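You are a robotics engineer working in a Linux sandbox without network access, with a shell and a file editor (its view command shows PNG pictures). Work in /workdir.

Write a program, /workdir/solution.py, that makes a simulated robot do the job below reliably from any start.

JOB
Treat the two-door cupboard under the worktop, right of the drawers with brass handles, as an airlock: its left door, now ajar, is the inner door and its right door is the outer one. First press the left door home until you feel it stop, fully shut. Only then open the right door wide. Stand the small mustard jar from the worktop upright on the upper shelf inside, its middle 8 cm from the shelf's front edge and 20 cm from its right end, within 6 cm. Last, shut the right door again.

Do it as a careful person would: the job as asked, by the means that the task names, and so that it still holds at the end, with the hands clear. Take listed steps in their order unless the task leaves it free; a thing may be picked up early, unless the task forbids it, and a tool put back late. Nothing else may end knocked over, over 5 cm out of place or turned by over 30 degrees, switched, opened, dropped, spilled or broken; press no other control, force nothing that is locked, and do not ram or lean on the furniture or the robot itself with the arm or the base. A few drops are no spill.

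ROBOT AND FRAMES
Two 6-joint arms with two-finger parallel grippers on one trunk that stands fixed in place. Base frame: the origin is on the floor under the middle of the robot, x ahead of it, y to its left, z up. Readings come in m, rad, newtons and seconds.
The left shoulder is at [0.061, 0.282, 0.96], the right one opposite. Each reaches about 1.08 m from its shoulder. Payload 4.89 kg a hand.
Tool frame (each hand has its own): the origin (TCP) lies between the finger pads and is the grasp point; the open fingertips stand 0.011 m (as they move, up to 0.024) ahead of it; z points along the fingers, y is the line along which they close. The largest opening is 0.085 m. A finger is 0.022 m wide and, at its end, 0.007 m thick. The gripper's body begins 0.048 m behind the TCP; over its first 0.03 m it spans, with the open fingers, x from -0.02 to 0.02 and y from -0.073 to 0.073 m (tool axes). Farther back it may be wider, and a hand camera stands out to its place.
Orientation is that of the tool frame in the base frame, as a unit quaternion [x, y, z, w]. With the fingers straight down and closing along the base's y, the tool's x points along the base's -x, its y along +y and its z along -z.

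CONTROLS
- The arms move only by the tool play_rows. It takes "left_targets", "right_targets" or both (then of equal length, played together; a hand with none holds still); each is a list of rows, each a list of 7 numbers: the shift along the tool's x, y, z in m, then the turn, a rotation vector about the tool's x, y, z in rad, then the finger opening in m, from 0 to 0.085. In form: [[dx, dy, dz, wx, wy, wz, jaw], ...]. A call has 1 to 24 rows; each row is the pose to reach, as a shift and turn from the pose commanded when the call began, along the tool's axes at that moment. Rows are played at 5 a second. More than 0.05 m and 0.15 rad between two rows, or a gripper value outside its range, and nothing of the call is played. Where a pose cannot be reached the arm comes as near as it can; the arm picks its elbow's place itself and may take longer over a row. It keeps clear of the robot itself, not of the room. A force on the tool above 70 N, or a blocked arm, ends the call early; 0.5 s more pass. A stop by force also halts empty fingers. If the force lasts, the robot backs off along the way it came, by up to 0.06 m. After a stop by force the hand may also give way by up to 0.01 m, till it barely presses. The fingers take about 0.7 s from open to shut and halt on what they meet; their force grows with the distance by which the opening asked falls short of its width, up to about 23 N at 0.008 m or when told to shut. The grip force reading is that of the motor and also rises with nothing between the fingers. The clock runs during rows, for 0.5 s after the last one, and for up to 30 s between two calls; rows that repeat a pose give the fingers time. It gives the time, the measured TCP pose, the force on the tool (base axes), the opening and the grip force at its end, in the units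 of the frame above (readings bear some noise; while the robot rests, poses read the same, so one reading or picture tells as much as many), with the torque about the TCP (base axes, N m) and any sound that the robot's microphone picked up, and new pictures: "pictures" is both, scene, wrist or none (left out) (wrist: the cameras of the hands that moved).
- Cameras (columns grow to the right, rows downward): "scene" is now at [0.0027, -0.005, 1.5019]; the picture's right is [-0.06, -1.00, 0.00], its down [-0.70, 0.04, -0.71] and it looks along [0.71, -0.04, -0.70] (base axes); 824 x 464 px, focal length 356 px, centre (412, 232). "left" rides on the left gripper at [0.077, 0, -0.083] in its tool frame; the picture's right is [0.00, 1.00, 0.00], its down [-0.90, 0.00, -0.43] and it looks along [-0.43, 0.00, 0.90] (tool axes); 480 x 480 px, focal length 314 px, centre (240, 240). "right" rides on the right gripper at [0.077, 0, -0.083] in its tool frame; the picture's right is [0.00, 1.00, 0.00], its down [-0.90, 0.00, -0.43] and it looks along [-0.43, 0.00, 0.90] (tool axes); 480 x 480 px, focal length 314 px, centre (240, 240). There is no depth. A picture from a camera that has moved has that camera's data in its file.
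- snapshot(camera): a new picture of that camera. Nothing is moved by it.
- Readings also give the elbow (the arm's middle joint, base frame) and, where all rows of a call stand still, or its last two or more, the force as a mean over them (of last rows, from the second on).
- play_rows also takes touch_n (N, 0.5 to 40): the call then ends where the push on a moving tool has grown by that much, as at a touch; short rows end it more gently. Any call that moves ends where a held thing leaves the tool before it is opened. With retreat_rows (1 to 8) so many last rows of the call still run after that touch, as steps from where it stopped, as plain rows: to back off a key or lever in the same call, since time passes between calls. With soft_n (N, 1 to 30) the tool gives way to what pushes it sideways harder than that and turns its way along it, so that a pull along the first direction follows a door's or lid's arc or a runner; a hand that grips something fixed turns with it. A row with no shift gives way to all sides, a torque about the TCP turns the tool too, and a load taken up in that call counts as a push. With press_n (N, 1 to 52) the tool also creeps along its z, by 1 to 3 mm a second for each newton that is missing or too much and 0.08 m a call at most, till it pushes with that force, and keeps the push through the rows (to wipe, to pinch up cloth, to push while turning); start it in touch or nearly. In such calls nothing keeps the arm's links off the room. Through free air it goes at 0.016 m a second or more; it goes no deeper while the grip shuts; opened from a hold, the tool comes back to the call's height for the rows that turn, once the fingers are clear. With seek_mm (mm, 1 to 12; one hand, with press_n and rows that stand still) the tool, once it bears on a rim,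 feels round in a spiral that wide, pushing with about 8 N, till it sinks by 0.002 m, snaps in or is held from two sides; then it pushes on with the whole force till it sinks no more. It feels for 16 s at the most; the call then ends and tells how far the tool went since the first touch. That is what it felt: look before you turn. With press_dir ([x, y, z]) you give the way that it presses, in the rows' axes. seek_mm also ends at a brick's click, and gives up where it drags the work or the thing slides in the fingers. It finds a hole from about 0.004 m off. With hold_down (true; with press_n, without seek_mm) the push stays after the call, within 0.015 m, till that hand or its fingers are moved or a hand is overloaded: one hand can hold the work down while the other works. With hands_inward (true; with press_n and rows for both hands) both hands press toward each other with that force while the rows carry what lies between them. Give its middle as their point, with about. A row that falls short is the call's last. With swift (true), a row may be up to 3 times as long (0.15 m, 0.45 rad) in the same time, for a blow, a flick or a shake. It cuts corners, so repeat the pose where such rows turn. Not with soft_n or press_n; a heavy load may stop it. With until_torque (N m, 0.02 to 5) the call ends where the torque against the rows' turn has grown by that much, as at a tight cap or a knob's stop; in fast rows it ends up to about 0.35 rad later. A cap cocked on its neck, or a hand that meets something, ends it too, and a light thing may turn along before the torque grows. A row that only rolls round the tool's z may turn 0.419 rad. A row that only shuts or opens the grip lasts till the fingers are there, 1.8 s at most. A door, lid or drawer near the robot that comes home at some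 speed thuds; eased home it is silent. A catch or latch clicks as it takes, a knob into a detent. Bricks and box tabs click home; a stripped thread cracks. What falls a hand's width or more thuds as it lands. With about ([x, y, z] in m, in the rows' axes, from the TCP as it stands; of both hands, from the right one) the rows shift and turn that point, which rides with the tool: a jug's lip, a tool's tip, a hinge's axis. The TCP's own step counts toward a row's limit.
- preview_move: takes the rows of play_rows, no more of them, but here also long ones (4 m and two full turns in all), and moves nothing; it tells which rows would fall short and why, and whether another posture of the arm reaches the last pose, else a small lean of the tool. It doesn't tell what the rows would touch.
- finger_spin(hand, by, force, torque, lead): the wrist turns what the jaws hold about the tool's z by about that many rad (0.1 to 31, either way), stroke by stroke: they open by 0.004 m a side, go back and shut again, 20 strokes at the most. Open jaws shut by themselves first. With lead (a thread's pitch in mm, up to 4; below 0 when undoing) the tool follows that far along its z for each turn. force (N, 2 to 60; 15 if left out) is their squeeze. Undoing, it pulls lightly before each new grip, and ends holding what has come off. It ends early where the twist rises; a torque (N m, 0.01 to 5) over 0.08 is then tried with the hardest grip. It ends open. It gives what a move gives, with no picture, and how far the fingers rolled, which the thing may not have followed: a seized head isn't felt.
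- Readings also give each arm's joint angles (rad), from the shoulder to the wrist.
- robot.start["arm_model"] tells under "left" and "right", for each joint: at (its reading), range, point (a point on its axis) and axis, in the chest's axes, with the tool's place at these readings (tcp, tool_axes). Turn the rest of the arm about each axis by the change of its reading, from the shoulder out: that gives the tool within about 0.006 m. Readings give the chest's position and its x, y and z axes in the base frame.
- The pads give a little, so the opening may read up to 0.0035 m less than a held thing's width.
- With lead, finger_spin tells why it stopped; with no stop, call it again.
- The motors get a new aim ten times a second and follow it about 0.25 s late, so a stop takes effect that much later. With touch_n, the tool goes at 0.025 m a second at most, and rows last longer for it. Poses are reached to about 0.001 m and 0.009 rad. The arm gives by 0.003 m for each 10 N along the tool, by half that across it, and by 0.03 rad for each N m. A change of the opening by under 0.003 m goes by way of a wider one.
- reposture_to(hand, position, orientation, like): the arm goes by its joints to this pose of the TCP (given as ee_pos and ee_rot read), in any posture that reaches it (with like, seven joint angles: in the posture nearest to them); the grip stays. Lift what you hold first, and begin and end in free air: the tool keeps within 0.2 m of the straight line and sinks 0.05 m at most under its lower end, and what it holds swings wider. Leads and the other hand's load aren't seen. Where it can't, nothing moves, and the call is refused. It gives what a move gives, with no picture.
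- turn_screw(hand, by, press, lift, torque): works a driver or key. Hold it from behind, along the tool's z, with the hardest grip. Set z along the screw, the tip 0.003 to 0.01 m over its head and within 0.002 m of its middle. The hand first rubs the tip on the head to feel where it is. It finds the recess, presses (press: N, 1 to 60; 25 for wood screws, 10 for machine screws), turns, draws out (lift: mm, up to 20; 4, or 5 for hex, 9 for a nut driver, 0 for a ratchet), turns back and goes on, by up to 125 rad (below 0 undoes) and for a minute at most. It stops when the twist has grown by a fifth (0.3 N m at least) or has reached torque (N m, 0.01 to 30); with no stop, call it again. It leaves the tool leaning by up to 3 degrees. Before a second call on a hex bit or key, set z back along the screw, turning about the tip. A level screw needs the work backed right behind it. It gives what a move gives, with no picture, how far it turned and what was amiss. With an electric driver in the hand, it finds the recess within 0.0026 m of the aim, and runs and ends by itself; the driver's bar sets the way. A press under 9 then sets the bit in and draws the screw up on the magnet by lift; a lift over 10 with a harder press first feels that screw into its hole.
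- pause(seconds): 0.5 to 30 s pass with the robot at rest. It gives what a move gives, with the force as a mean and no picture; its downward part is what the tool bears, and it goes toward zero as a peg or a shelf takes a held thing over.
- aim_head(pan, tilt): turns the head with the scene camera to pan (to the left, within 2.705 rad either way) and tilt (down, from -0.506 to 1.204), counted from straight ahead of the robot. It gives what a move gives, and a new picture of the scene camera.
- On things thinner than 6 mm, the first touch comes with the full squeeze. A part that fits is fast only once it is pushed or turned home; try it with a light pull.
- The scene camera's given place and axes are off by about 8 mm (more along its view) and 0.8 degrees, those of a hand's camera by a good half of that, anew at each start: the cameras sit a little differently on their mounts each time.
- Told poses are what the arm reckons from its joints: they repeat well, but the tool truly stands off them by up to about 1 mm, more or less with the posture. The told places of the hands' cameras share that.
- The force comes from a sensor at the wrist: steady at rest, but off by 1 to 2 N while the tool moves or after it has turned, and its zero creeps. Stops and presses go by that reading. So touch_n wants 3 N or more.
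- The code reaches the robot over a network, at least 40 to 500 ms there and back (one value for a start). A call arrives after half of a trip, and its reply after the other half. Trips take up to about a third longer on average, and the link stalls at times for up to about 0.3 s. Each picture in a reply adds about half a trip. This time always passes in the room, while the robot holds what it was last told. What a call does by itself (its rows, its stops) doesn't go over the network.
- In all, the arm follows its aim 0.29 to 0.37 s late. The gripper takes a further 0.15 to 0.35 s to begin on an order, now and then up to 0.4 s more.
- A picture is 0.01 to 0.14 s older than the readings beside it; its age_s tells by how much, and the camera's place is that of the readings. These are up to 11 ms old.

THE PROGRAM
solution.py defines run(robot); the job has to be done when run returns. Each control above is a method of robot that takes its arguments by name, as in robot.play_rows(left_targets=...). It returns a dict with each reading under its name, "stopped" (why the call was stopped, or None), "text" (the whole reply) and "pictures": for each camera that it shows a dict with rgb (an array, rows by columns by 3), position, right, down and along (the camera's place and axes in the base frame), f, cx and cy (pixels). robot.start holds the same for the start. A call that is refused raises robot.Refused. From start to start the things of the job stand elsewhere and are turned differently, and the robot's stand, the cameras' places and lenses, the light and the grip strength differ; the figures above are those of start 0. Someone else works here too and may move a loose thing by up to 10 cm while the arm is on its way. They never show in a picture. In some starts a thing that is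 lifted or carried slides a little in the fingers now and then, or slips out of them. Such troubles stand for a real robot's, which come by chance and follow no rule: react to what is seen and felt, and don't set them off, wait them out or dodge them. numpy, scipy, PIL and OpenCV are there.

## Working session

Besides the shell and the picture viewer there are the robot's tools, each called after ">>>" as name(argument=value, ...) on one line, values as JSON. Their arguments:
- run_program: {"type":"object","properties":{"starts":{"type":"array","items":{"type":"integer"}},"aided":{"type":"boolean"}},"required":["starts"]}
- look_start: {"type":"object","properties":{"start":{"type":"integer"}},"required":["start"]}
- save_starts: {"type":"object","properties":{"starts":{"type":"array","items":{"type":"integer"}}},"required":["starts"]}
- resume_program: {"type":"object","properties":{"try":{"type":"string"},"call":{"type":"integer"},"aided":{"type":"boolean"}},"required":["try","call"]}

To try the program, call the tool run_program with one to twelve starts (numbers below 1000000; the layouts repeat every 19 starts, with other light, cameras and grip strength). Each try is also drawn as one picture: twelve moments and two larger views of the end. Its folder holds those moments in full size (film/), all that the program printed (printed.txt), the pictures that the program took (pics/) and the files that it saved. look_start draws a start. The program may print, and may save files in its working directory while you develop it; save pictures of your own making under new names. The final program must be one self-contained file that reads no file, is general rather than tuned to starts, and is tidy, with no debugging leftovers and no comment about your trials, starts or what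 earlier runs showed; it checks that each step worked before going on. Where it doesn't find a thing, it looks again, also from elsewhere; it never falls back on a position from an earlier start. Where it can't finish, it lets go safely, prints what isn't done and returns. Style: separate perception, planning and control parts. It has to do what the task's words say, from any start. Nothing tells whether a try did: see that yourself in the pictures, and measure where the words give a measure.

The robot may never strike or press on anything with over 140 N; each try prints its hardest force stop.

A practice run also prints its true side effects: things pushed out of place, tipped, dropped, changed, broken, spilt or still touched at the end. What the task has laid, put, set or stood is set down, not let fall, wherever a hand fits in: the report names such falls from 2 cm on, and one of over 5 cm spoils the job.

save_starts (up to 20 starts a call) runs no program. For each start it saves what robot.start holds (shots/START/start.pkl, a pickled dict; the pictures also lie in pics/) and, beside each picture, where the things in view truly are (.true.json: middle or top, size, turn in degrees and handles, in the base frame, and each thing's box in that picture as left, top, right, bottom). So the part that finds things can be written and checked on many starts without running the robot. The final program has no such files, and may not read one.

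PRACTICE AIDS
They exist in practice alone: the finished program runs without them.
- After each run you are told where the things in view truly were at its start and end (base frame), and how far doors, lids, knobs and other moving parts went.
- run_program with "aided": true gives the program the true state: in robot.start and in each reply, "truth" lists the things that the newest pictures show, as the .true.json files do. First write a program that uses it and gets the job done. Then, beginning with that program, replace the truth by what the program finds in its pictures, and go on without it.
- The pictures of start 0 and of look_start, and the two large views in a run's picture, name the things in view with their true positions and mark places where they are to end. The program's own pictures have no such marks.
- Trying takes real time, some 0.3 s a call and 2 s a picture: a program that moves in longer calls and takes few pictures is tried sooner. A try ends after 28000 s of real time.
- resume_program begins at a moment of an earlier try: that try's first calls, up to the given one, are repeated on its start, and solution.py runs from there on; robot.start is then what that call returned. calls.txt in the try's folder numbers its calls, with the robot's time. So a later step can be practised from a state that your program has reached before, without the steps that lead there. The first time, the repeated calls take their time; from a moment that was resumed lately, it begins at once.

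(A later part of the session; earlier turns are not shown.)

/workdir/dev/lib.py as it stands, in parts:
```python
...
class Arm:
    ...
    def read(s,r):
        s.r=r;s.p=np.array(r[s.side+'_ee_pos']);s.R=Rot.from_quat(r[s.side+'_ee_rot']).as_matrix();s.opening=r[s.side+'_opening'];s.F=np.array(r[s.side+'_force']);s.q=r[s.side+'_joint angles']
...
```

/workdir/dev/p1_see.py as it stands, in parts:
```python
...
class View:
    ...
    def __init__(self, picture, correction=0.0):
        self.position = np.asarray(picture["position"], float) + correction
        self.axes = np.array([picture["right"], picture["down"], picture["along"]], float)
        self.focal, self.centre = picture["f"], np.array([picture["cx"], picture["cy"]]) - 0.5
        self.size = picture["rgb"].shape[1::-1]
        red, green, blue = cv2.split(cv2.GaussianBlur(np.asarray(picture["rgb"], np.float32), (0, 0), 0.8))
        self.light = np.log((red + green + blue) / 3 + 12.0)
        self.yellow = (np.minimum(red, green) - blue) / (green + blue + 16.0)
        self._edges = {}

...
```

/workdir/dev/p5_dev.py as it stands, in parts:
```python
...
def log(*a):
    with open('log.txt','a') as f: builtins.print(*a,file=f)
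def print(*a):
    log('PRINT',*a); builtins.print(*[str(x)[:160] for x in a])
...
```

>>> run_program(starts=[2001,2002,2003,2004,2005,2006,2007,2008,2009,2010,2011,2012])

```text
start 2001: the program ran to its end; ended at 178 s after 68 calls; force stops 0; side effects: none; picture: runs/011_start2001/film.png
truly, at the start (base frame, m): left crockery cupboard door middle [0.625, 0.358, 0.511], turned to 20.0 degrees (shut 0.0, open 108.0); right crockery cupboard door middle [0.694, -0.049, 0.511], turned to 0.0 degrees (shut 0.0, open 108.0); mustard jar middle [0.79, 0.137, 0.943], turned 153.0 degrees; lid middle [0.79, 0.137, 0.983], turned 153.0 degrees
truly, at the end (base frame, m): left crockery cupboard door middle [0.694, 0.349, 0.511], turned to -0.0 degrees (shut 0.0, open 108.0); right crockery cupboard door middle [0.694, -0.049, 0.511], turned to -0.0 degrees (shut 0.0, open 108.0); wire hook hanger middle [0.798, -0.349, 0.945], turned -90.0 degrees; pak choi leaf middle [0.793, -0.489, 0.957], turned 76.0 degrees
truly, parts that move: left crockery cupboard door turns from 0 (shut) to 108 (open) degrees: 20 at the start, -0 to 20 on the way, -0 at the end; right crockery cupboard door turns from 0 (shut) to 108 (open) degrees: 0 at the start, 0 to 97.5 on the way, -0 at the end
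Done: the jar stands on the upper shelf and both doors are shut.

start 2002: the program ran to its end; ended at 192 s after 84 calls; force stops 0; side effects: none; picture: runs/011_start2002/film.png
truly, at the start (base frame, m): left crockery cupboard door middle [0.725, 0.358, 0.511], turned to 20.0 degrees (shut 0.0, open 108.0); right crockery cupboard door middle [0.794, -0.049, 0.511], turned to 0.0 degrees (shut 0.0, open 108.0); mustard jar middle [0.989, 0.262, 0.943], turned -22.0 degrees; wire hook hanger middle [0.898, -0.35, 0.945], turned -90.0 degrees; lid middle [0.989, 0.262, 0.983], turned -22.0 degrees
truly, at the end (base frame, m): left crockery cupboard door middle [0.794, 0.349, 0.511], turned to -0.0 degrees (shut 0.0, open 108.0); right crockery cupboard door middle [0.794, -0.049, 0.511], turned to -0.0 degrees (shut 0.0, open 108.0)
truly, parts that move: left crockery cupboard door turns from 0 (shut) to 108 (open) degrees: 20 at the start, -0 to 20 on the way, -0 at the end; right crockery cupboard door turns from 0 (shut) to 108 (open) degrees: 0 at the start, 0 to 98.2 on the way, -0 at the end; kitchen scale tare button slides from 0 (shut) to 2 (open) mm: -0 at the start, -0 to -0 on the way, -0 at the end
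Trying to stand the jar on the shelf: the jar is not held by its body.
Done: the jar stands on the upper shelf and both doors are shut.

start 2003: the program ran to its end; ended at 168 s after 68 calls; force stops 0; side effects: none; picture: runs/011_start2003/film.png
truly, at the start (base frame, m): left crockery cupboard door middle [0.775, 0.358, 0.511], turned to 20.0 degrees (shut 0.0, open 108.0); right crockery cupboard door middle [0.844, -0.049, 0.511], turned to 0.0 degrees (shut 0.0, open 108.0); mustard jar middle [1.062, 0.275, 0.943], turned 119.0 degrees; top crockery cupboard shelf top [1.132, 0.15, 0.52], turned -90.0 degrees
truly, at the end (base frame, m): left crockery cupboard door middle [0.844, 0.349, 0.511], turned to -0.0 degrees (shut 0.0, open 108.0); right crockery cupboard door middle [0.844, -0.049, 0.511], turned to -0.0 degrees (shut 0.0, open 108.0)
truly, parts that move: left crockery cupboard door turns from 0 (shut) to 108 (open) degrees: 20 at the start, -0 to 20 on the way, -0 at the end; right crockery cupboard door turns from 0 (shut) to 108 (open) degrees: 0 at the start, 0 to 98.6 on the way, -0 at the end; kitchen scale tare button slides from 0 (shut) to 2 (open) mm: -0 at the start, -0 to -0 on the way, -0 at the end
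Done: the jar stands on the upper shelf and both doors are shut.

start 2004: the program ran to its end; ended at 176 s after 68 calls; force stops 0; side effects: none; picture: runs/011_start2004/film.png
truly, at the start (base frame, m): left crockery cupboard door middle [0.675, 0.358, 0.511], turned to 20.0 degrees (shut 0.0, open 108.0); right crockery cupboard door middle [0.744, -0.049, 0.511], turned to 0.0 degrees (shut 0.0, open 108.0); mustard jar middle [0.88, 0.251, 0.943], turned 155.0 degrees; lid middle [0.88, 0.251, 0.983], turned 155.0 degrees; wire hook hanger middle [0.848, -0.349, 0.945], turned -90.0 degrees
truly, at the end (base frame, m): left crockery cupboard door middle [0.744, 0.349, 0.511], turned to -0.0 degrees (shut 0.0, open 108.0); right crockery cupboard door middle [0.744, -0.049, 0.511], turned to -0.0 degrees (shut 0.0, open 108.0)
truly, parts that move: left crockery cupboard door turns from 0 (shut) to 108 (open) degrees: 20 at the start, -0 to 20 on the way, -0 at the end; right crockery cupboard door turns from 0 (shut) to 108 (open) degrees: 0 at the start, 0 to 98.6 on the way, -0 at the end; kitchen scale tare button slides from 0 (shut) to 2 (open) mm: -0 at the start, -0 to -0 on the way, -0 at the end
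Done: the jar stands on the upper shelf and both doors are shut.

start 2005: the program ran to its end; ended at 188 s after 68 calls; force stops 0; side effects: none; picture: runs/011_start2005/film.png
truly, at the start (base frame, m): left crockery cupboard door middle [0.625, 0.408, 0.511], turned to 20.0 degrees (shut 0.0, open 108.0); right crockery cupboard door middle [0.694, 0.001, 0.511], turned to 0.0 degrees (shut 0.0, open 108.0); mustard jar middle [0.778, 0.255, 0.943], turned 45.0 degrees; lid middle [0.778, 0.255, 0.983], turned 45.0 degrees
truly, at the end (base frame, m): left crockery cupboard door middle [0.694, 0.399, 0.511], turned to -0.0 degrees (shut 0.0, open 108.0); right crockery cupboard door middle [0.694, 0.001, 0.511], turned to -0.0 degrees (shut 0.0, open 108.0); wire hook hanger middle [0.798, -0.299, 0.945], turned -90.0 degrees; cress leaf middle [0.802, -0.402, 0.953], turned -53.0 degrees; radish sprout middle [0.831, -0.36, 0.967], turned -68.0 degrees; pak choi leaf middle [0.803, -0.46, 0.965], turned -164.0 degrees; cress sprig middle [0.813, -0.423, 0.949], turned -80.0 degrees; lettuce leaf middle [0.832, -0.401, 0.967], turned 70.0 degrees; cress sprig middle [0.839, -0.382, 0.966], turned 171.0 degrees; cress sprig middle [0.824, -0.449, 0.982], turned 50.0 degrees
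truly, parts that move: left crockery cupboard door turns from 0 (shut) to 108 (open) degrees: 20 at the start, -0 to 20 on the way, -0 at the end; right crockery cupboard door turns from 0 (shut) to 108 (open) degrees: 0 at the start, 0 to 97.6 on the way, -0 at the end
Done: the jar stands on the upper shelf and both doors are shut.

start 2006: the program ran to its end; ended at 162 s after 68 calls; force stops 0; side effects: none; picture: runs/011_start2006/film.png
truly, at the start (base frame, m): left crockery cupboard door middle [0.625, 0.408, 0.511], turned to 20.0 degrees (shut 0.0, open 108.0); right crockery cupboard door middle [0.694, 0.001, 0.511], turned to 0.0 degrees (shut 0.0, open 108.0); mustard jar middle [0.903, 0.107, 0.943], turned 66.0 degrees
truly, at the end (base frame, m): left crockery cupboard door middle [0.694, 0.399, 0.511], turned to -0.0 degrees (shut 0.0, open 108.0); right crockery cupboard door middle [0.694, 0.001, 0.511], turned to -0.0 degrees (shut 0.0, open 108.0); wire hook hanger middle [0.798, -0.299, 0.945], turned -90.0 degrees; pak choi leaf middle [0.793, -0.439, 0.957], turned 76.0 degrees; cress leaf middle [0.802, -0.402, 0.953], turned -53.0 degrees; radish sprout middle [0.831, -0.36, 0.967], turned -68.0 degrees; pak choi leaf middle [0.803, -0.46, 0.965], turned -164.0 degrees; lettuce leaf middle [0.832, -0.401, 0.967], turned 70.0 degrees; cress leaf middle [0.826, -0.389, 0.943], turned -116.0 degrees; cress sprig middle [0.839, -0.382, 0.966], turned 171.0 degrees; cress sprig middle [0.824, -0.449, 0.982], turned 50.0 degrees; cress sprig middle [0.831, -0.429, 0.96], turned -90.0 degrees
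truly, parts that move: left crockery cupboard door turns from 0 (shut) to 108 (open) degrees: 20 at the start, -0 to 20 on the way, -0 at the end; right crockery cupboard door turns from 0 (shut) to 108 (open) degrees: 0 at the start, 0 to 98.2 on the way, -0 at the end
Done: the jar stands on the upper shelf and both doors are shut.

start 2007: the program ran to its end; ended at 160 s after 68 calls; force stops 0; side effects: none; picture: runs/011_start2007/film.png
truly, at the start (base frame, m): left crockery cupboard door middle [0.675, 0.358, 0.511], turned to 20.0 degrees (shut 0.0, open 108.0); right crockery cupboard door middle [0.744, -0.049, 0.511], turned to 0.0 degrees (shut 0.0, open 108.0); mustard jar middle [0.841, 0.122, 0.943], turned -138.0 degrees; wire hook hanger middle [0.848, -0.35, 0.945], turned -90.0 degrees; cress leaf middle [0.852, -0.452, 0.953], turned -53.0 degrees; radish sprout middle [0.881, -0.41, 0.967], turned -68.0 degrees; cress sprig middle [0.889, -0.432, 0.966], turned 171.0 degrees; pak choi leaf middle [0.843, -0.489, 0.957], turned 76.0 degrees; lettuce leaf middle [0.882, -0.451, 0.967], turned 70.0 degrees; lid middle [0.841, 0.122, 0.983], turned -138.0 degrees; radish sprout middle [0.854, -0.496, 0.972], turned -169.0 degrees; cress leaf middle [0.91, -0.409, 0.953], turned -4.0 degrees; cress sprig middle [0.881, -0.479, 0.96], turned -90.0 degrees; cress leaf middle [0.915, -0.425, 0.955], turned 66.0 degrees; cress sprig middle [0.873, -0.5, 0.982], turned 50.0 degrees; pak choi leaf middle [0.853, -0.511, 0.965], turned -164.0 degrees
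truly, at the end (base frame, m): left crockery cupboard door middle [0.744, 0.349, 0.511], turned to -0.0 degrees (shut 0.0, open 108.0); right crockery cupboard door middle [0.744, -0.049, 0.511], turned to -0.0 degrees (shut 0.0, open 108.0)
truly, parts that move: left crockery cupboard door turns from 0 (shut) to 108 (open) degrees: 20 at the start, -0 to 20 on the way, -0 at the end; right crockery cupboard door turns from 0 (shut) to 108 (open) degrees: 0 at the start, 0 to 98.3 on the way, -0 at the end
Done: the jar stands on the upper shelf and both doors are shut.

start 2008: the program ran to its end; ended at 176 s after 68 calls; force stops 0; side effects: none; picture: runs/011_start2008/film.png
truly, at the start (base frame, m): left crockery cupboard door middle [0.725, 0.358, 0.511], turned to 20.0 degrees (shut 0.0, open 108.0); right crockery cupboard door middle [0.794, -0.049, 0.511], turned to 0.0 degrees (shut 0.0, open 108.0); mustard jar middle [0.922, 0.247, 0.943], turned -72.0 degrees; lid middle [0.922, 0.247, 0.983], turned -72.0 degrees
truly, at the end (base frame, m): left crockery cupboard door middle [0.794, 0.349, 0.511], turned to -0.0 degrees (shut 0.0, open 108.0); right crockery cupboard door middle [0.794, -0.049, 0.511], turned to -0.0 degrees (shut 0.0, open 108.0)
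truly, parts that move: left crockery cupboard door turns from 0 (shut) to 108 (open) degrees: 20 at the start, -0 to 20 on the way, -0 at the end; right crockery cupboard door turns from 0 (shut) to 108 (open) degrees: 0 at the start, 0 to 98.3 on the way, -0 at the end
Done: the jar stands on the upper shelf and both doors are shut.

start 2009: the program ran to its end; ended at 160 s after 68 calls; force stops 0; side effects: none; picture: runs/011_start2009/film.png
truly, at the start (base frame, m): left crockery cupboard door middle [0.625, 0.408, 0.511], turned to 20.0 degrees (shut 0.0, open 108.0); right crockery cupboard door middle [0.694, 0.001, 0.511], turned to 0.0 degrees (shut 0.0, open 108.0); mustard jar middle [0.822, 0.253, 0.943], turned -106.0 degrees; lid middle [0.822, 0.253, 0.983], turned -106.0 degrees
truly, at the end (base frame, m): left crockery cupboard door middle [0.694, 0.399, 0.511], turned to -0.0 degrees (shut 0.0, open 108.0); right crockery cupboard door middle [0.694, 0.001, 0.511], turned to -0.0 degrees (shut 0.0, open 108.0); wire hook hanger middle [0.798, -0.3, 0.945], turned -90.0 degrees; pak choi leaf middle [0.793, -0.439, 0.957], turned 76.0 degrees; radish sprout middle [0.831, -0.36, 0.967], turned -68.0 degrees; pak choi leaf middle [0.803, -0.461, 0.965], turned -164.0 degrees; lettuce leaf middle [0.832, -0.401, 0.967], turned 70.0 degrees; cress sprig middle [0.839, -0.382, 0.966], turned 171.0 degrees; cress sprig middle [0.823, -0.45, 0.982], turned 50.0 degrees
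truly, parts that move: left crockery cupboard door turns from 0 (shut) to 108 (open) degrees: 20 at the start, -0 to 20 on the way, -0 at the end; right crockery cupboard door turns from 0 (shut) to 108 (open) degrees: 0 at the start, 0 to 98.4 on the way, -0 at the end; kitchen scale tare button slides from 0 (shut) to 2 (open) mm: -0 at the start, -0 to -0 on the way, -0 at the end
Done: the jar stands on the upper shelf and both doors are shut.

start 2010: the program ran to its end; ended at 161 s after 68 calls; force stops 0; side effects: none; picture: runs/011_start2010/film.png
truly, at the start (base frame, m): left crockery cupboard door middle [0.575, 0.458, 0.511], turned to 20.0 degrees (shut 0.0, open 108.0); right crockery cupboard door middle [0.644, 0.051, 0.511], turned to 0.0 degrees (shut 0.0, open 108.0); mustard jar middle [0.793, 0.303, 0.943], turned 93.0 degrees; wire hook hanger middle [0.748, -0.249, 0.945], turned -90.0 degrees; lid middle [0.793, 0.303, 0.983], turned 93.0 degrees; radish sprout middle [0.781, -0.31, 0.967], turned -68.0 degrees; cress sprig middle [0.789, -0.332, 0.966], turned 171.0 degrees; cress leaf middle [0.752, -0.352, 0.953], turned -53.0 degrees; cress leaf middle [0.776, -0.339, 0.943], turned -116.0 degrees; lettuce leaf middle [0.782, -0.351, 0.967], turned 70.0 degrees; cress leaf middle [0.81, -0.309, 0.953], turned -4.0 degrees; pak choi leaf middle [0.743, -0.389, 0.957], turned 76.0 degrees; cress sprig middle [0.816, -0.328, 0.954], turned -47.0 degrees; cress sprig middle [0.802, -0.362, 0.986], turned -74.0 degrees; cress sprig middle [0.792, -0.355, 0.945], turned 162.0 degrees; radish sprout middle [0.754, -0.396, 0.972], turned -169.0 degrees
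truly, at the end (base frame, m): left crockery cupboard door middle [0.644, 0.449, 0.511], turned to -0.0 degrees (shut 0.0, open 108.0); right crockery cupboard door middle [0.644, 0.051, 0.511], turned to -0.0 degrees (shut 0.0, open 108.0); wire hook hanger middle [0.748, -0.249, 0.945], turned -90.0 degrees; pak choi leaf middle [0.743, -0.389, 0.957], turned 76.0 degrees; cress leaf middle [0.752, -0.352, 0.953], turned -53.0 degrees; radish sprout middle [0.754, -0.396, 0.972], turned -169.0 degrees; pak choi leaf middle [0.753, -0.41, 0.965], turned -164.0 degrees; cress sprig middle [0.763, -0.373, 0.949], turned -80.0 degrees; cress sprig middle [0.774, -0.399, 0.982], turned 50.0 degrees; lettuce leaf middle [0.782, -0.351, 0.967], turned 70.0 degrees; radish sprout middle [0.781, -0.31, 0.967], turned -68.0 degrees; cress leaf middle [0.768, -0.389, 0.957], turned -144.0 degrees; cress leaf middle [0.776, -0.339, 0.943], turned -116.0 degrees; cress sprig middle [0.789, -0.332, 0.966], turned 171.0 degrees; cress sprig middle [0.781, -0.379, 0.96], turned -90.0 degrees; cress leaf middle [0.775, -0.418, 0.98], turned -160.0 degrees
truly, parts that move: left crockery cupboard door turns from 0 (shut) to 108 (open) degrees: 20 at the start, -0 to 20 on the way, -0 at the end; right crockery cupboard door turns from 0 (shut) to 108 (open) degrees: 0 at the start, 0 to 97.9 on the way, -0 at the end
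Done: the jar stands on the upper shelf and both doors are shut.

start 2011: the program ran to its end; ended at 172 s after 68 calls; force stops 0; side effects: none; picture: runs/011_start2011/film.png
truly, at the start (base frame, m): left crockery cupboard door middle [0.625, 0.408, 0.511], turned to 20.0 degrees (shut 0.0, open 108.0); right crockery cupboard door middle [0.694, 0.001, 0.511], turned to 0.0 degrees (shut 0.0, open 108.0); mustard jar middle [0.889, 0.27, 0.943], turned -172.0 degrees; wire hook hanger middle [0.798, -0.3, 0.945], turned -90.0 degrees; radish sprout middle [0.831, -0.36, 0.967], turned -68.0 degrees; cress sprig middle [0.839, -0.382, 0.966], turned 171.0 degrees; pak choi leaf middle [0.793, -0.439, 0.957], turned 76.0 degrees; lettuce leaf middle [0.832, -0.401, 0.967], turned 70.0 degrees; cress leaf middle [0.86, -0.359, 0.953], turned -4.0 degrees; lid middle [0.889, 0.27, 0.983], turned -172.0 degrees; cress sprig middle [0.831, -0.429, 0.96], turned -90.0 degrees; cress sprig middle [0.852, -0.412, 0.986], turned -74.0 degrees; cress sprig middle [0.823, -0.45, 0.982], turned 50.0 degrees; cress sprig middle [0.866, -0.378, 0.954], turned -47.0 degrees; pak choi leaf middle [0.803, -0.461, 0.965], turned -164.0 degrees; lettuce leaf middle [0.825, -0.435, 0.937], turned 33.0 degrees
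truly, at the end (base frame, m): left crockery cupboard door middle [0.694, 0.399, 0.511], turned to -0.0 degrees (shut 0.0, open 108.0); right crockery cupboard door middle [0.694, 0.001, 0.511], turned to -0.0 degrees (shut 0.0, open 108.0); wire hook hanger middle [0.798, -0.3, 0.945], turned -90.0 degrees; pak choi leaf middle [0.793, -0.439, 0.957], turned 76.0 degrees; cress leaf middle [0.802, -0.402, 0.953], turned -53.0 degrees; radish sprout middle [0.831, -0.36, 0.967], turned -68.0 degrees; pak choi leaf middle [0.803, -0.461, 0.965], turned -164.0 degrees; lettuce leaf middle [0.832, -0.401, 0.967], turned 70.0 degrees; cress sprig middle [0.839, -0.382, 0.966], turned 171.0 degrees; cress sprig middle [0.823, -0.45, 0.982], turned 50.0 degrees; cress sprig middle [0.831, -0.429, 0.96], turned -90.0 degrees
truly, parts that move: left crockery cupboard door turns from 0 (shut) to 108 (open) degrees: 20 at the start, -0 to 20 on the way, -0 at the end; right crockery cupboard door turns from 0 (shut) to 108 (open) degrees: 0 at the start, 0 to 98 on the way, -0 at the end; kitchen scale tare button slides from 0 (shut) to 2 (open) mm: -0 at the start, -0 to -0 on the way, -0 at the end
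Done: the jar stands on the upper shelf and both doors are shut.

start 2012: the program ran to its end; ended at 170 s after 68 calls; force stops 0; side effects: none; picture: runs/011_start2012/film.png
truly, at the start (base frame, m): left crockery cupboard door middle [0.725, 0.408, 0.511], turned to 20.0 degrees (shut 0.0, open 108.0); right crockery cupboard door middle [0.794, 0.001, 0.511], turned to 0.0 degrees (shut 0.0, open 108.0); mustard jar middle [0.896, 0.17, 0.943], turned -131.0 degrees; wire hook hanger middle [0.898, -0.299, 0.945], turned -90.0 degrees
truly, at the end (base frame, m): left crockery cupboard door middle [0.794, 0.399, 0.511], turned to -0.0 degrees (shut 0.0, open 108.0); right crockery cupboard door middle [0.794, 0.001, 0.511], turned to -0.0 degrees (shut 0.0, open 108.0)
truly, parts that move: left crockery cupboard door turns from 0 (shut) to 108 (open) degrees: 20 at the start, -0 to 20 on the way, -0 at the end; right crockery cupboard door turns from 0 (shut) to 108 (open) degrees: 0 at the start, 0 to 97.7 on the way, -0 at the end
Done: the jar stands on the upper shelf and both doors are shut.
```

```bash
cd /workdir/dev && python rep.py 011; sed -n '/STEP shelve/,/STEP shut_right/p' ../runs/011_start2002/log.txt | grep -v '# plan' | sed 's/np.float32//g;s/Cupboard.*//' | cut -c1-130 | head -22; echo; grep -m1 -B3 'TEXT' ../runs/011_start2002/log.txt | cut -c1-700; grep -h '# depth' ../runs/011_*/log.txt | awk '{printf "%.1f ", $3*1000}'; grep -c click ../runs/011_*/log.txt | cut -d: -f2 | tr '\n' ' '
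```

```text
2001 6 set [-7.  1.] z2 o 58.9-59.5 cup -0 2 yaw -0.0 shelf 30 518 p 0.54 c 0.45 d 0.56 s 0.56 jar 0.50/0.63 0.61/0.45 0.61/0.41 0.50/0.37 d17,3 seen [8. 5.] setbacks 0
2002 7 set [-8. -4.] z0 o 50.4-58.8 cup -0 -1 yaw -0.1 shelf 28 517 p 0.32 c 0.45 d 0.56 s 0.55 jar 0.40/0.65 0.57/0.56 0.56/0.40 0.56/0.46 d31,5 seen [ 3. -1.] setbacks 1
2003 8 set [-17.   0.] z4 o 59.2-59.6 cup 1 -2 yaw 0.2 shelf 28 519 p 0.65 c 0.37 d 0.57 s 0.57 jar 0.61/0.75 0.54/0.52 0.61/0.65 0.55/0.40 d27,6 seen [-6.  1.] setbacks 0
2004 9 set [-10.   1.] z0 o 59.5-59.5 cup 1 1 yaw 0.4 shelf 24 519 p 0.67 c 0.44 d 0.53 s 0.52 jar 0.54/0.67 0.65/0.55 0.56/0.51 0.46/0.23 d18,7 seen [7. 5.] setbacks 0
2005 10 set [-5.  1.] z1 o 57.7-57.7 cup -0 1 yaw -0.1 shelf 33 518 p 0.58 c 0.47 d 0.57 s 0.57 jar 0.54/0.78 0.68/0.60 0.48/0.51 0.50/0.47 d13,1 seen [5. 4.] setbacks 0
2006 11 set [-3. -3.] z2 o 58.4-59.2 cup 1 -1 yaw -0.0 shelf 32 521 p 0.56 c 0.43 d 0.56 s 0.50 jar 0.53/0.36 0.56/0.31 0.60/0.61 0.52/0.33 d30,5 seen [ 4. -2.] setbacks 0
2007 12 set [-5. -2.] z-0 o 58.3-58.3 cup 1 -0 yaw 0.2 shelf 31 519 p 0.46 c 0.38 d 0.55 s 0.52 jar 0.59/0.67 0.61/0.61 0.61/0.41 0.50/0.30 d31,5 seen [14.  2.] setbacks 0
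2008 13 set [-5. -3.] z-0 o 58.4-58.4 cup -0 -1 yaw -0.1 shelf 33 518 p 0.38 c 0.43 d 0.50 s 0.54 jar 0.54/0.74 0.59/0.60 0.59/0.61 0.48/0.44 d24,0 seen [7. 0.] setbacks 0
2009 14 set [-7. -3.] z-0 o 58.0-58.0 cup 0 -3 yaw 0.1 shelf 27 517 p 0.61 c 0.42 d 0.57 s 0.55 jar 0.56/0.73 0.60/0.53 0.34/0.44 0.51/0.29 d7,6 seen [17.  2.] setbacks 0
2010 15 set [-10.   2.] z-0 o 59.7-59.7 cup 1 2 yaw 0.1 shelf 26 518 p 0.65 c 0.40 d 0.57 s 0.55 jar 0.65/0.62 0.66/0.46 0.51/0.45 0.50/0.30 d29,5 seen [3. 5.] setbacks 0
2011 16 set [-7. -1.] z5 o 57.8-59.1 cup 0 0 yaw 0.0 shelf 30 518 p 0.60 c 0.44 d 0.55 s 0.54 jar 0.58/0.72 0.67/0.63 0.59/0.52 0.49/0.30 d19,4 seen [8. 2.] setbacks 0
2012 17 set [-5. -1.] z-0 o 58.5-58.5 cup -0 0 yaw -0.3 shelf 34 518 p 0.45 c 0.40 d 0.56 s 0.55 jar 0.31/0.42 0.53/0.47 0.63/0.43 0.52/0.30 d17,2 seen [19.  3.] setbacks 0
STEP shelve_jar 
   l 84.2 [0.4384 0.48   1.1175] F [1.1, 1.8, 0.3] o 0.0851 g 0.0  
    # jar (array([1.0164, 0.2647, 0.9442]), (0.4), (0.65))
   l 90.0 [0.9171 0.2672 1.0667] F [1.7, 0.2, 1.1] o 0.0851 g 0.1  
    # jar (array([0.986 , 0.2622, 0.9442]), (0.57), (0.56))
   l 91.8 [0.9144 0.2626 1.0058] F [-0.4, 0.2, 0.3] o 0.0851 g 0.1  
    # jar (array([0.9913, 0.2624, 0.9442]), (0.56), (0.4))
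   l 96.3 [0.9828 0.2615 0.9483] F [-0.6, -0.3, 0.1] o 0.0851 g 0.0  
   l 98.3 [0.9827 0.2619 0.9482] F [-0.4, -0.6, -0.4] o 0.0588 g 36.8  
   l 101.3 [0.9831 0.2624 0.9917] F [-0.5, -0.3, -0.5] o 0.0504 g 34.0  
PRINT Trying to stand the jar on the shelf: the jar is not held by its body.
STEP let_go 
   l 102.2 [0.9831 0.2625 0.9917] F [-0.8, -0.7, -0.5] o 0.0504 g 33.6  
   l 103.5 [0.9822 0.2615 0.9915] F [0.6, 0.7, 0.2] o 0.0504 g 34.0  stopped in row 4 (left hand): the force on the tool changed b
    TEXT time: 103.5 | left_ee_pos: [0.9822, 0.2615, 0.9915] | left_ee_rot: [-0.002, 0.904, 0.003, 0.427] | left_force: [0.6, 0.7,
   l 105.7 [0.9823 0.2614 0.9904] F [0.5, 0.1, 0.4] o 0.0851 g 0.0  
   l 106.5 [0.9824 0.2614 0.9904] F [0.2, 0.2, -0.2] o 0.0851 g 0.1  
   l 108.0 [0.929  0.2617 1.0351] F [0.5, 0.2, -0.2] o 0.0851 g 0.1  
STEP shelve_jar 
   l 111.5 [0.4403 0.4813 1.1174] F [1.3, 1.4, 0.9] o 0.0851 g 0.1  
    # jar (array([1.017 , 0.2647, 0.9442]), (0.42), (0.65))
   l 116.5 [0.9157 0.2634 1.069 ] F [1.8, 0.7, 1.8] o 0.0851 g 0.0  

   l 11.8 [0.6302 0.3283 0.7496] F [-2.8, 0.8, -2.1] o 0.0 g 28.7  
   l 16.7 [0.7323 0.2976 0.7509] F [0.0, -1.2, 0.5] o 0.0 g 29.1 click 
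   l 22.0 [0.7597 0.2952 0.7506] F [-1.4, -0.5, -0.4] o 0.0 g 29.2  stopped in row 23 (left hand): the force on the tool changed by as much as was asked; the commanded pose now lies on the row's lin
    TEXT time: 22.0 | left_ee_pos: [0.7597, 0.2952, 0.7506] | left_ee_rot: [0.003, 0.915, -0.001, 0.404] | left_force: [-1.4, -0.5, -0.4] | left_ft_torque: [0.04, -0.08, 0.06] | left_opening: 0.0 | left_grasp_force: 29.2 | left_joint angles: [-0.019, 0.927, 0.0, 1.929, 3.688, 1.552, -0.017] | left_elbow: [0.4, 0.42, 1.2151] | right_ee_pos: [0.4404, -0.2697, 1.1205] | right_ee_rot: [-0.252, 0.943, 0.056, 0.208] | right_force: [-0.8, 0.0, -0.9] | right_ft_torque: [0.03, -0.16, -0.04] | right_opening: 0.0851 | right_grasp_force: 0.1 | right_joint angles: [-0.12, -0.508, 0.0, 2.145, 1.993, 1.316, -0.597] | right_elbow: [-0.1441, -0.3879, 1.3309] | left joints allow a turn about the tool's z of: 
5.9 0.0 10.1 0.7 9.5 -1.3 12.0 -1.9 2.8 0.7 3.3 -0.6 4.7 -1.2 2.0 -0.1 5.8 -0.6 7.9 -1.7 1.5 0.1 4.5 1.2 2 2 2 2 2 2 2 2 2 2 2 2 
```

```bash
cd /workdir/dev && cat > t7.py <<'EOF'
import sys,re,glob,json,numpy as np
def vec(s): return np.array([float(x) for x in re.findall(r'-?\d+\.?\d*(?:e-?\d+)?',s)])
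def jar(i):
    for f in ('scene','left'):
        for t in json.load(open(f'/workdir/shots/{i%19}/pics/000_{f}.true.json'))['things']:
            if t['name']=='mustard jar': return np.array(t['centre'][:2])
o=[]
for r in sorted(sum([glob.glob(f'/workdir/runs/{a}_start*') for a in sys.argv[1:]],[])):
    n=int(r.split('start')[-1]);L=open(r+'/log.txt').read().split('\n')
    J=[vec(re.sub(r'np.float\d+','',l)) for l in L if l.startswith('    # jar')]
    o.append('%d:%s'%(n,(1000*(J[1][:2]-jar(n))).round().astype(int)))
print(*o)
EOF
python t7.py 007 008 010 011
```

```text
19:[-3  0] 27:[0 0] 34:[ 0 -1] 20:[-1  0] 21:[-4 -1] 22:[-1  0] 23:[-3 -2] 24:[-1  0] 25:[0 0] 26:[-1  1] 28:[0 0] 29:[-2  0] 30:[6 0] 31:[0 0] 32:[-3 -1] 1001:[ 5 -1] 1002:[-1  0] 1003:[-2  0] 1004:[-1  1] 1005:[-2  1] 1006:[0 0] 1007:[-1  0] 1008:[ 0 -1] 33:[1 0] 35:[0 0] 36:[-2  1] 37:[-2 -1] 2001:[-3  1] 2002:[-3  0] 2003:[-1  0] 2004:[-3  0] 2005:[-1  0] 2006:[ 3 -1] 2007:[-1  1] 2008:[-1  0] 2009:[-4  0] 2010:[-5 -1] 2011:[0 1] 2012:[-1  1]
```

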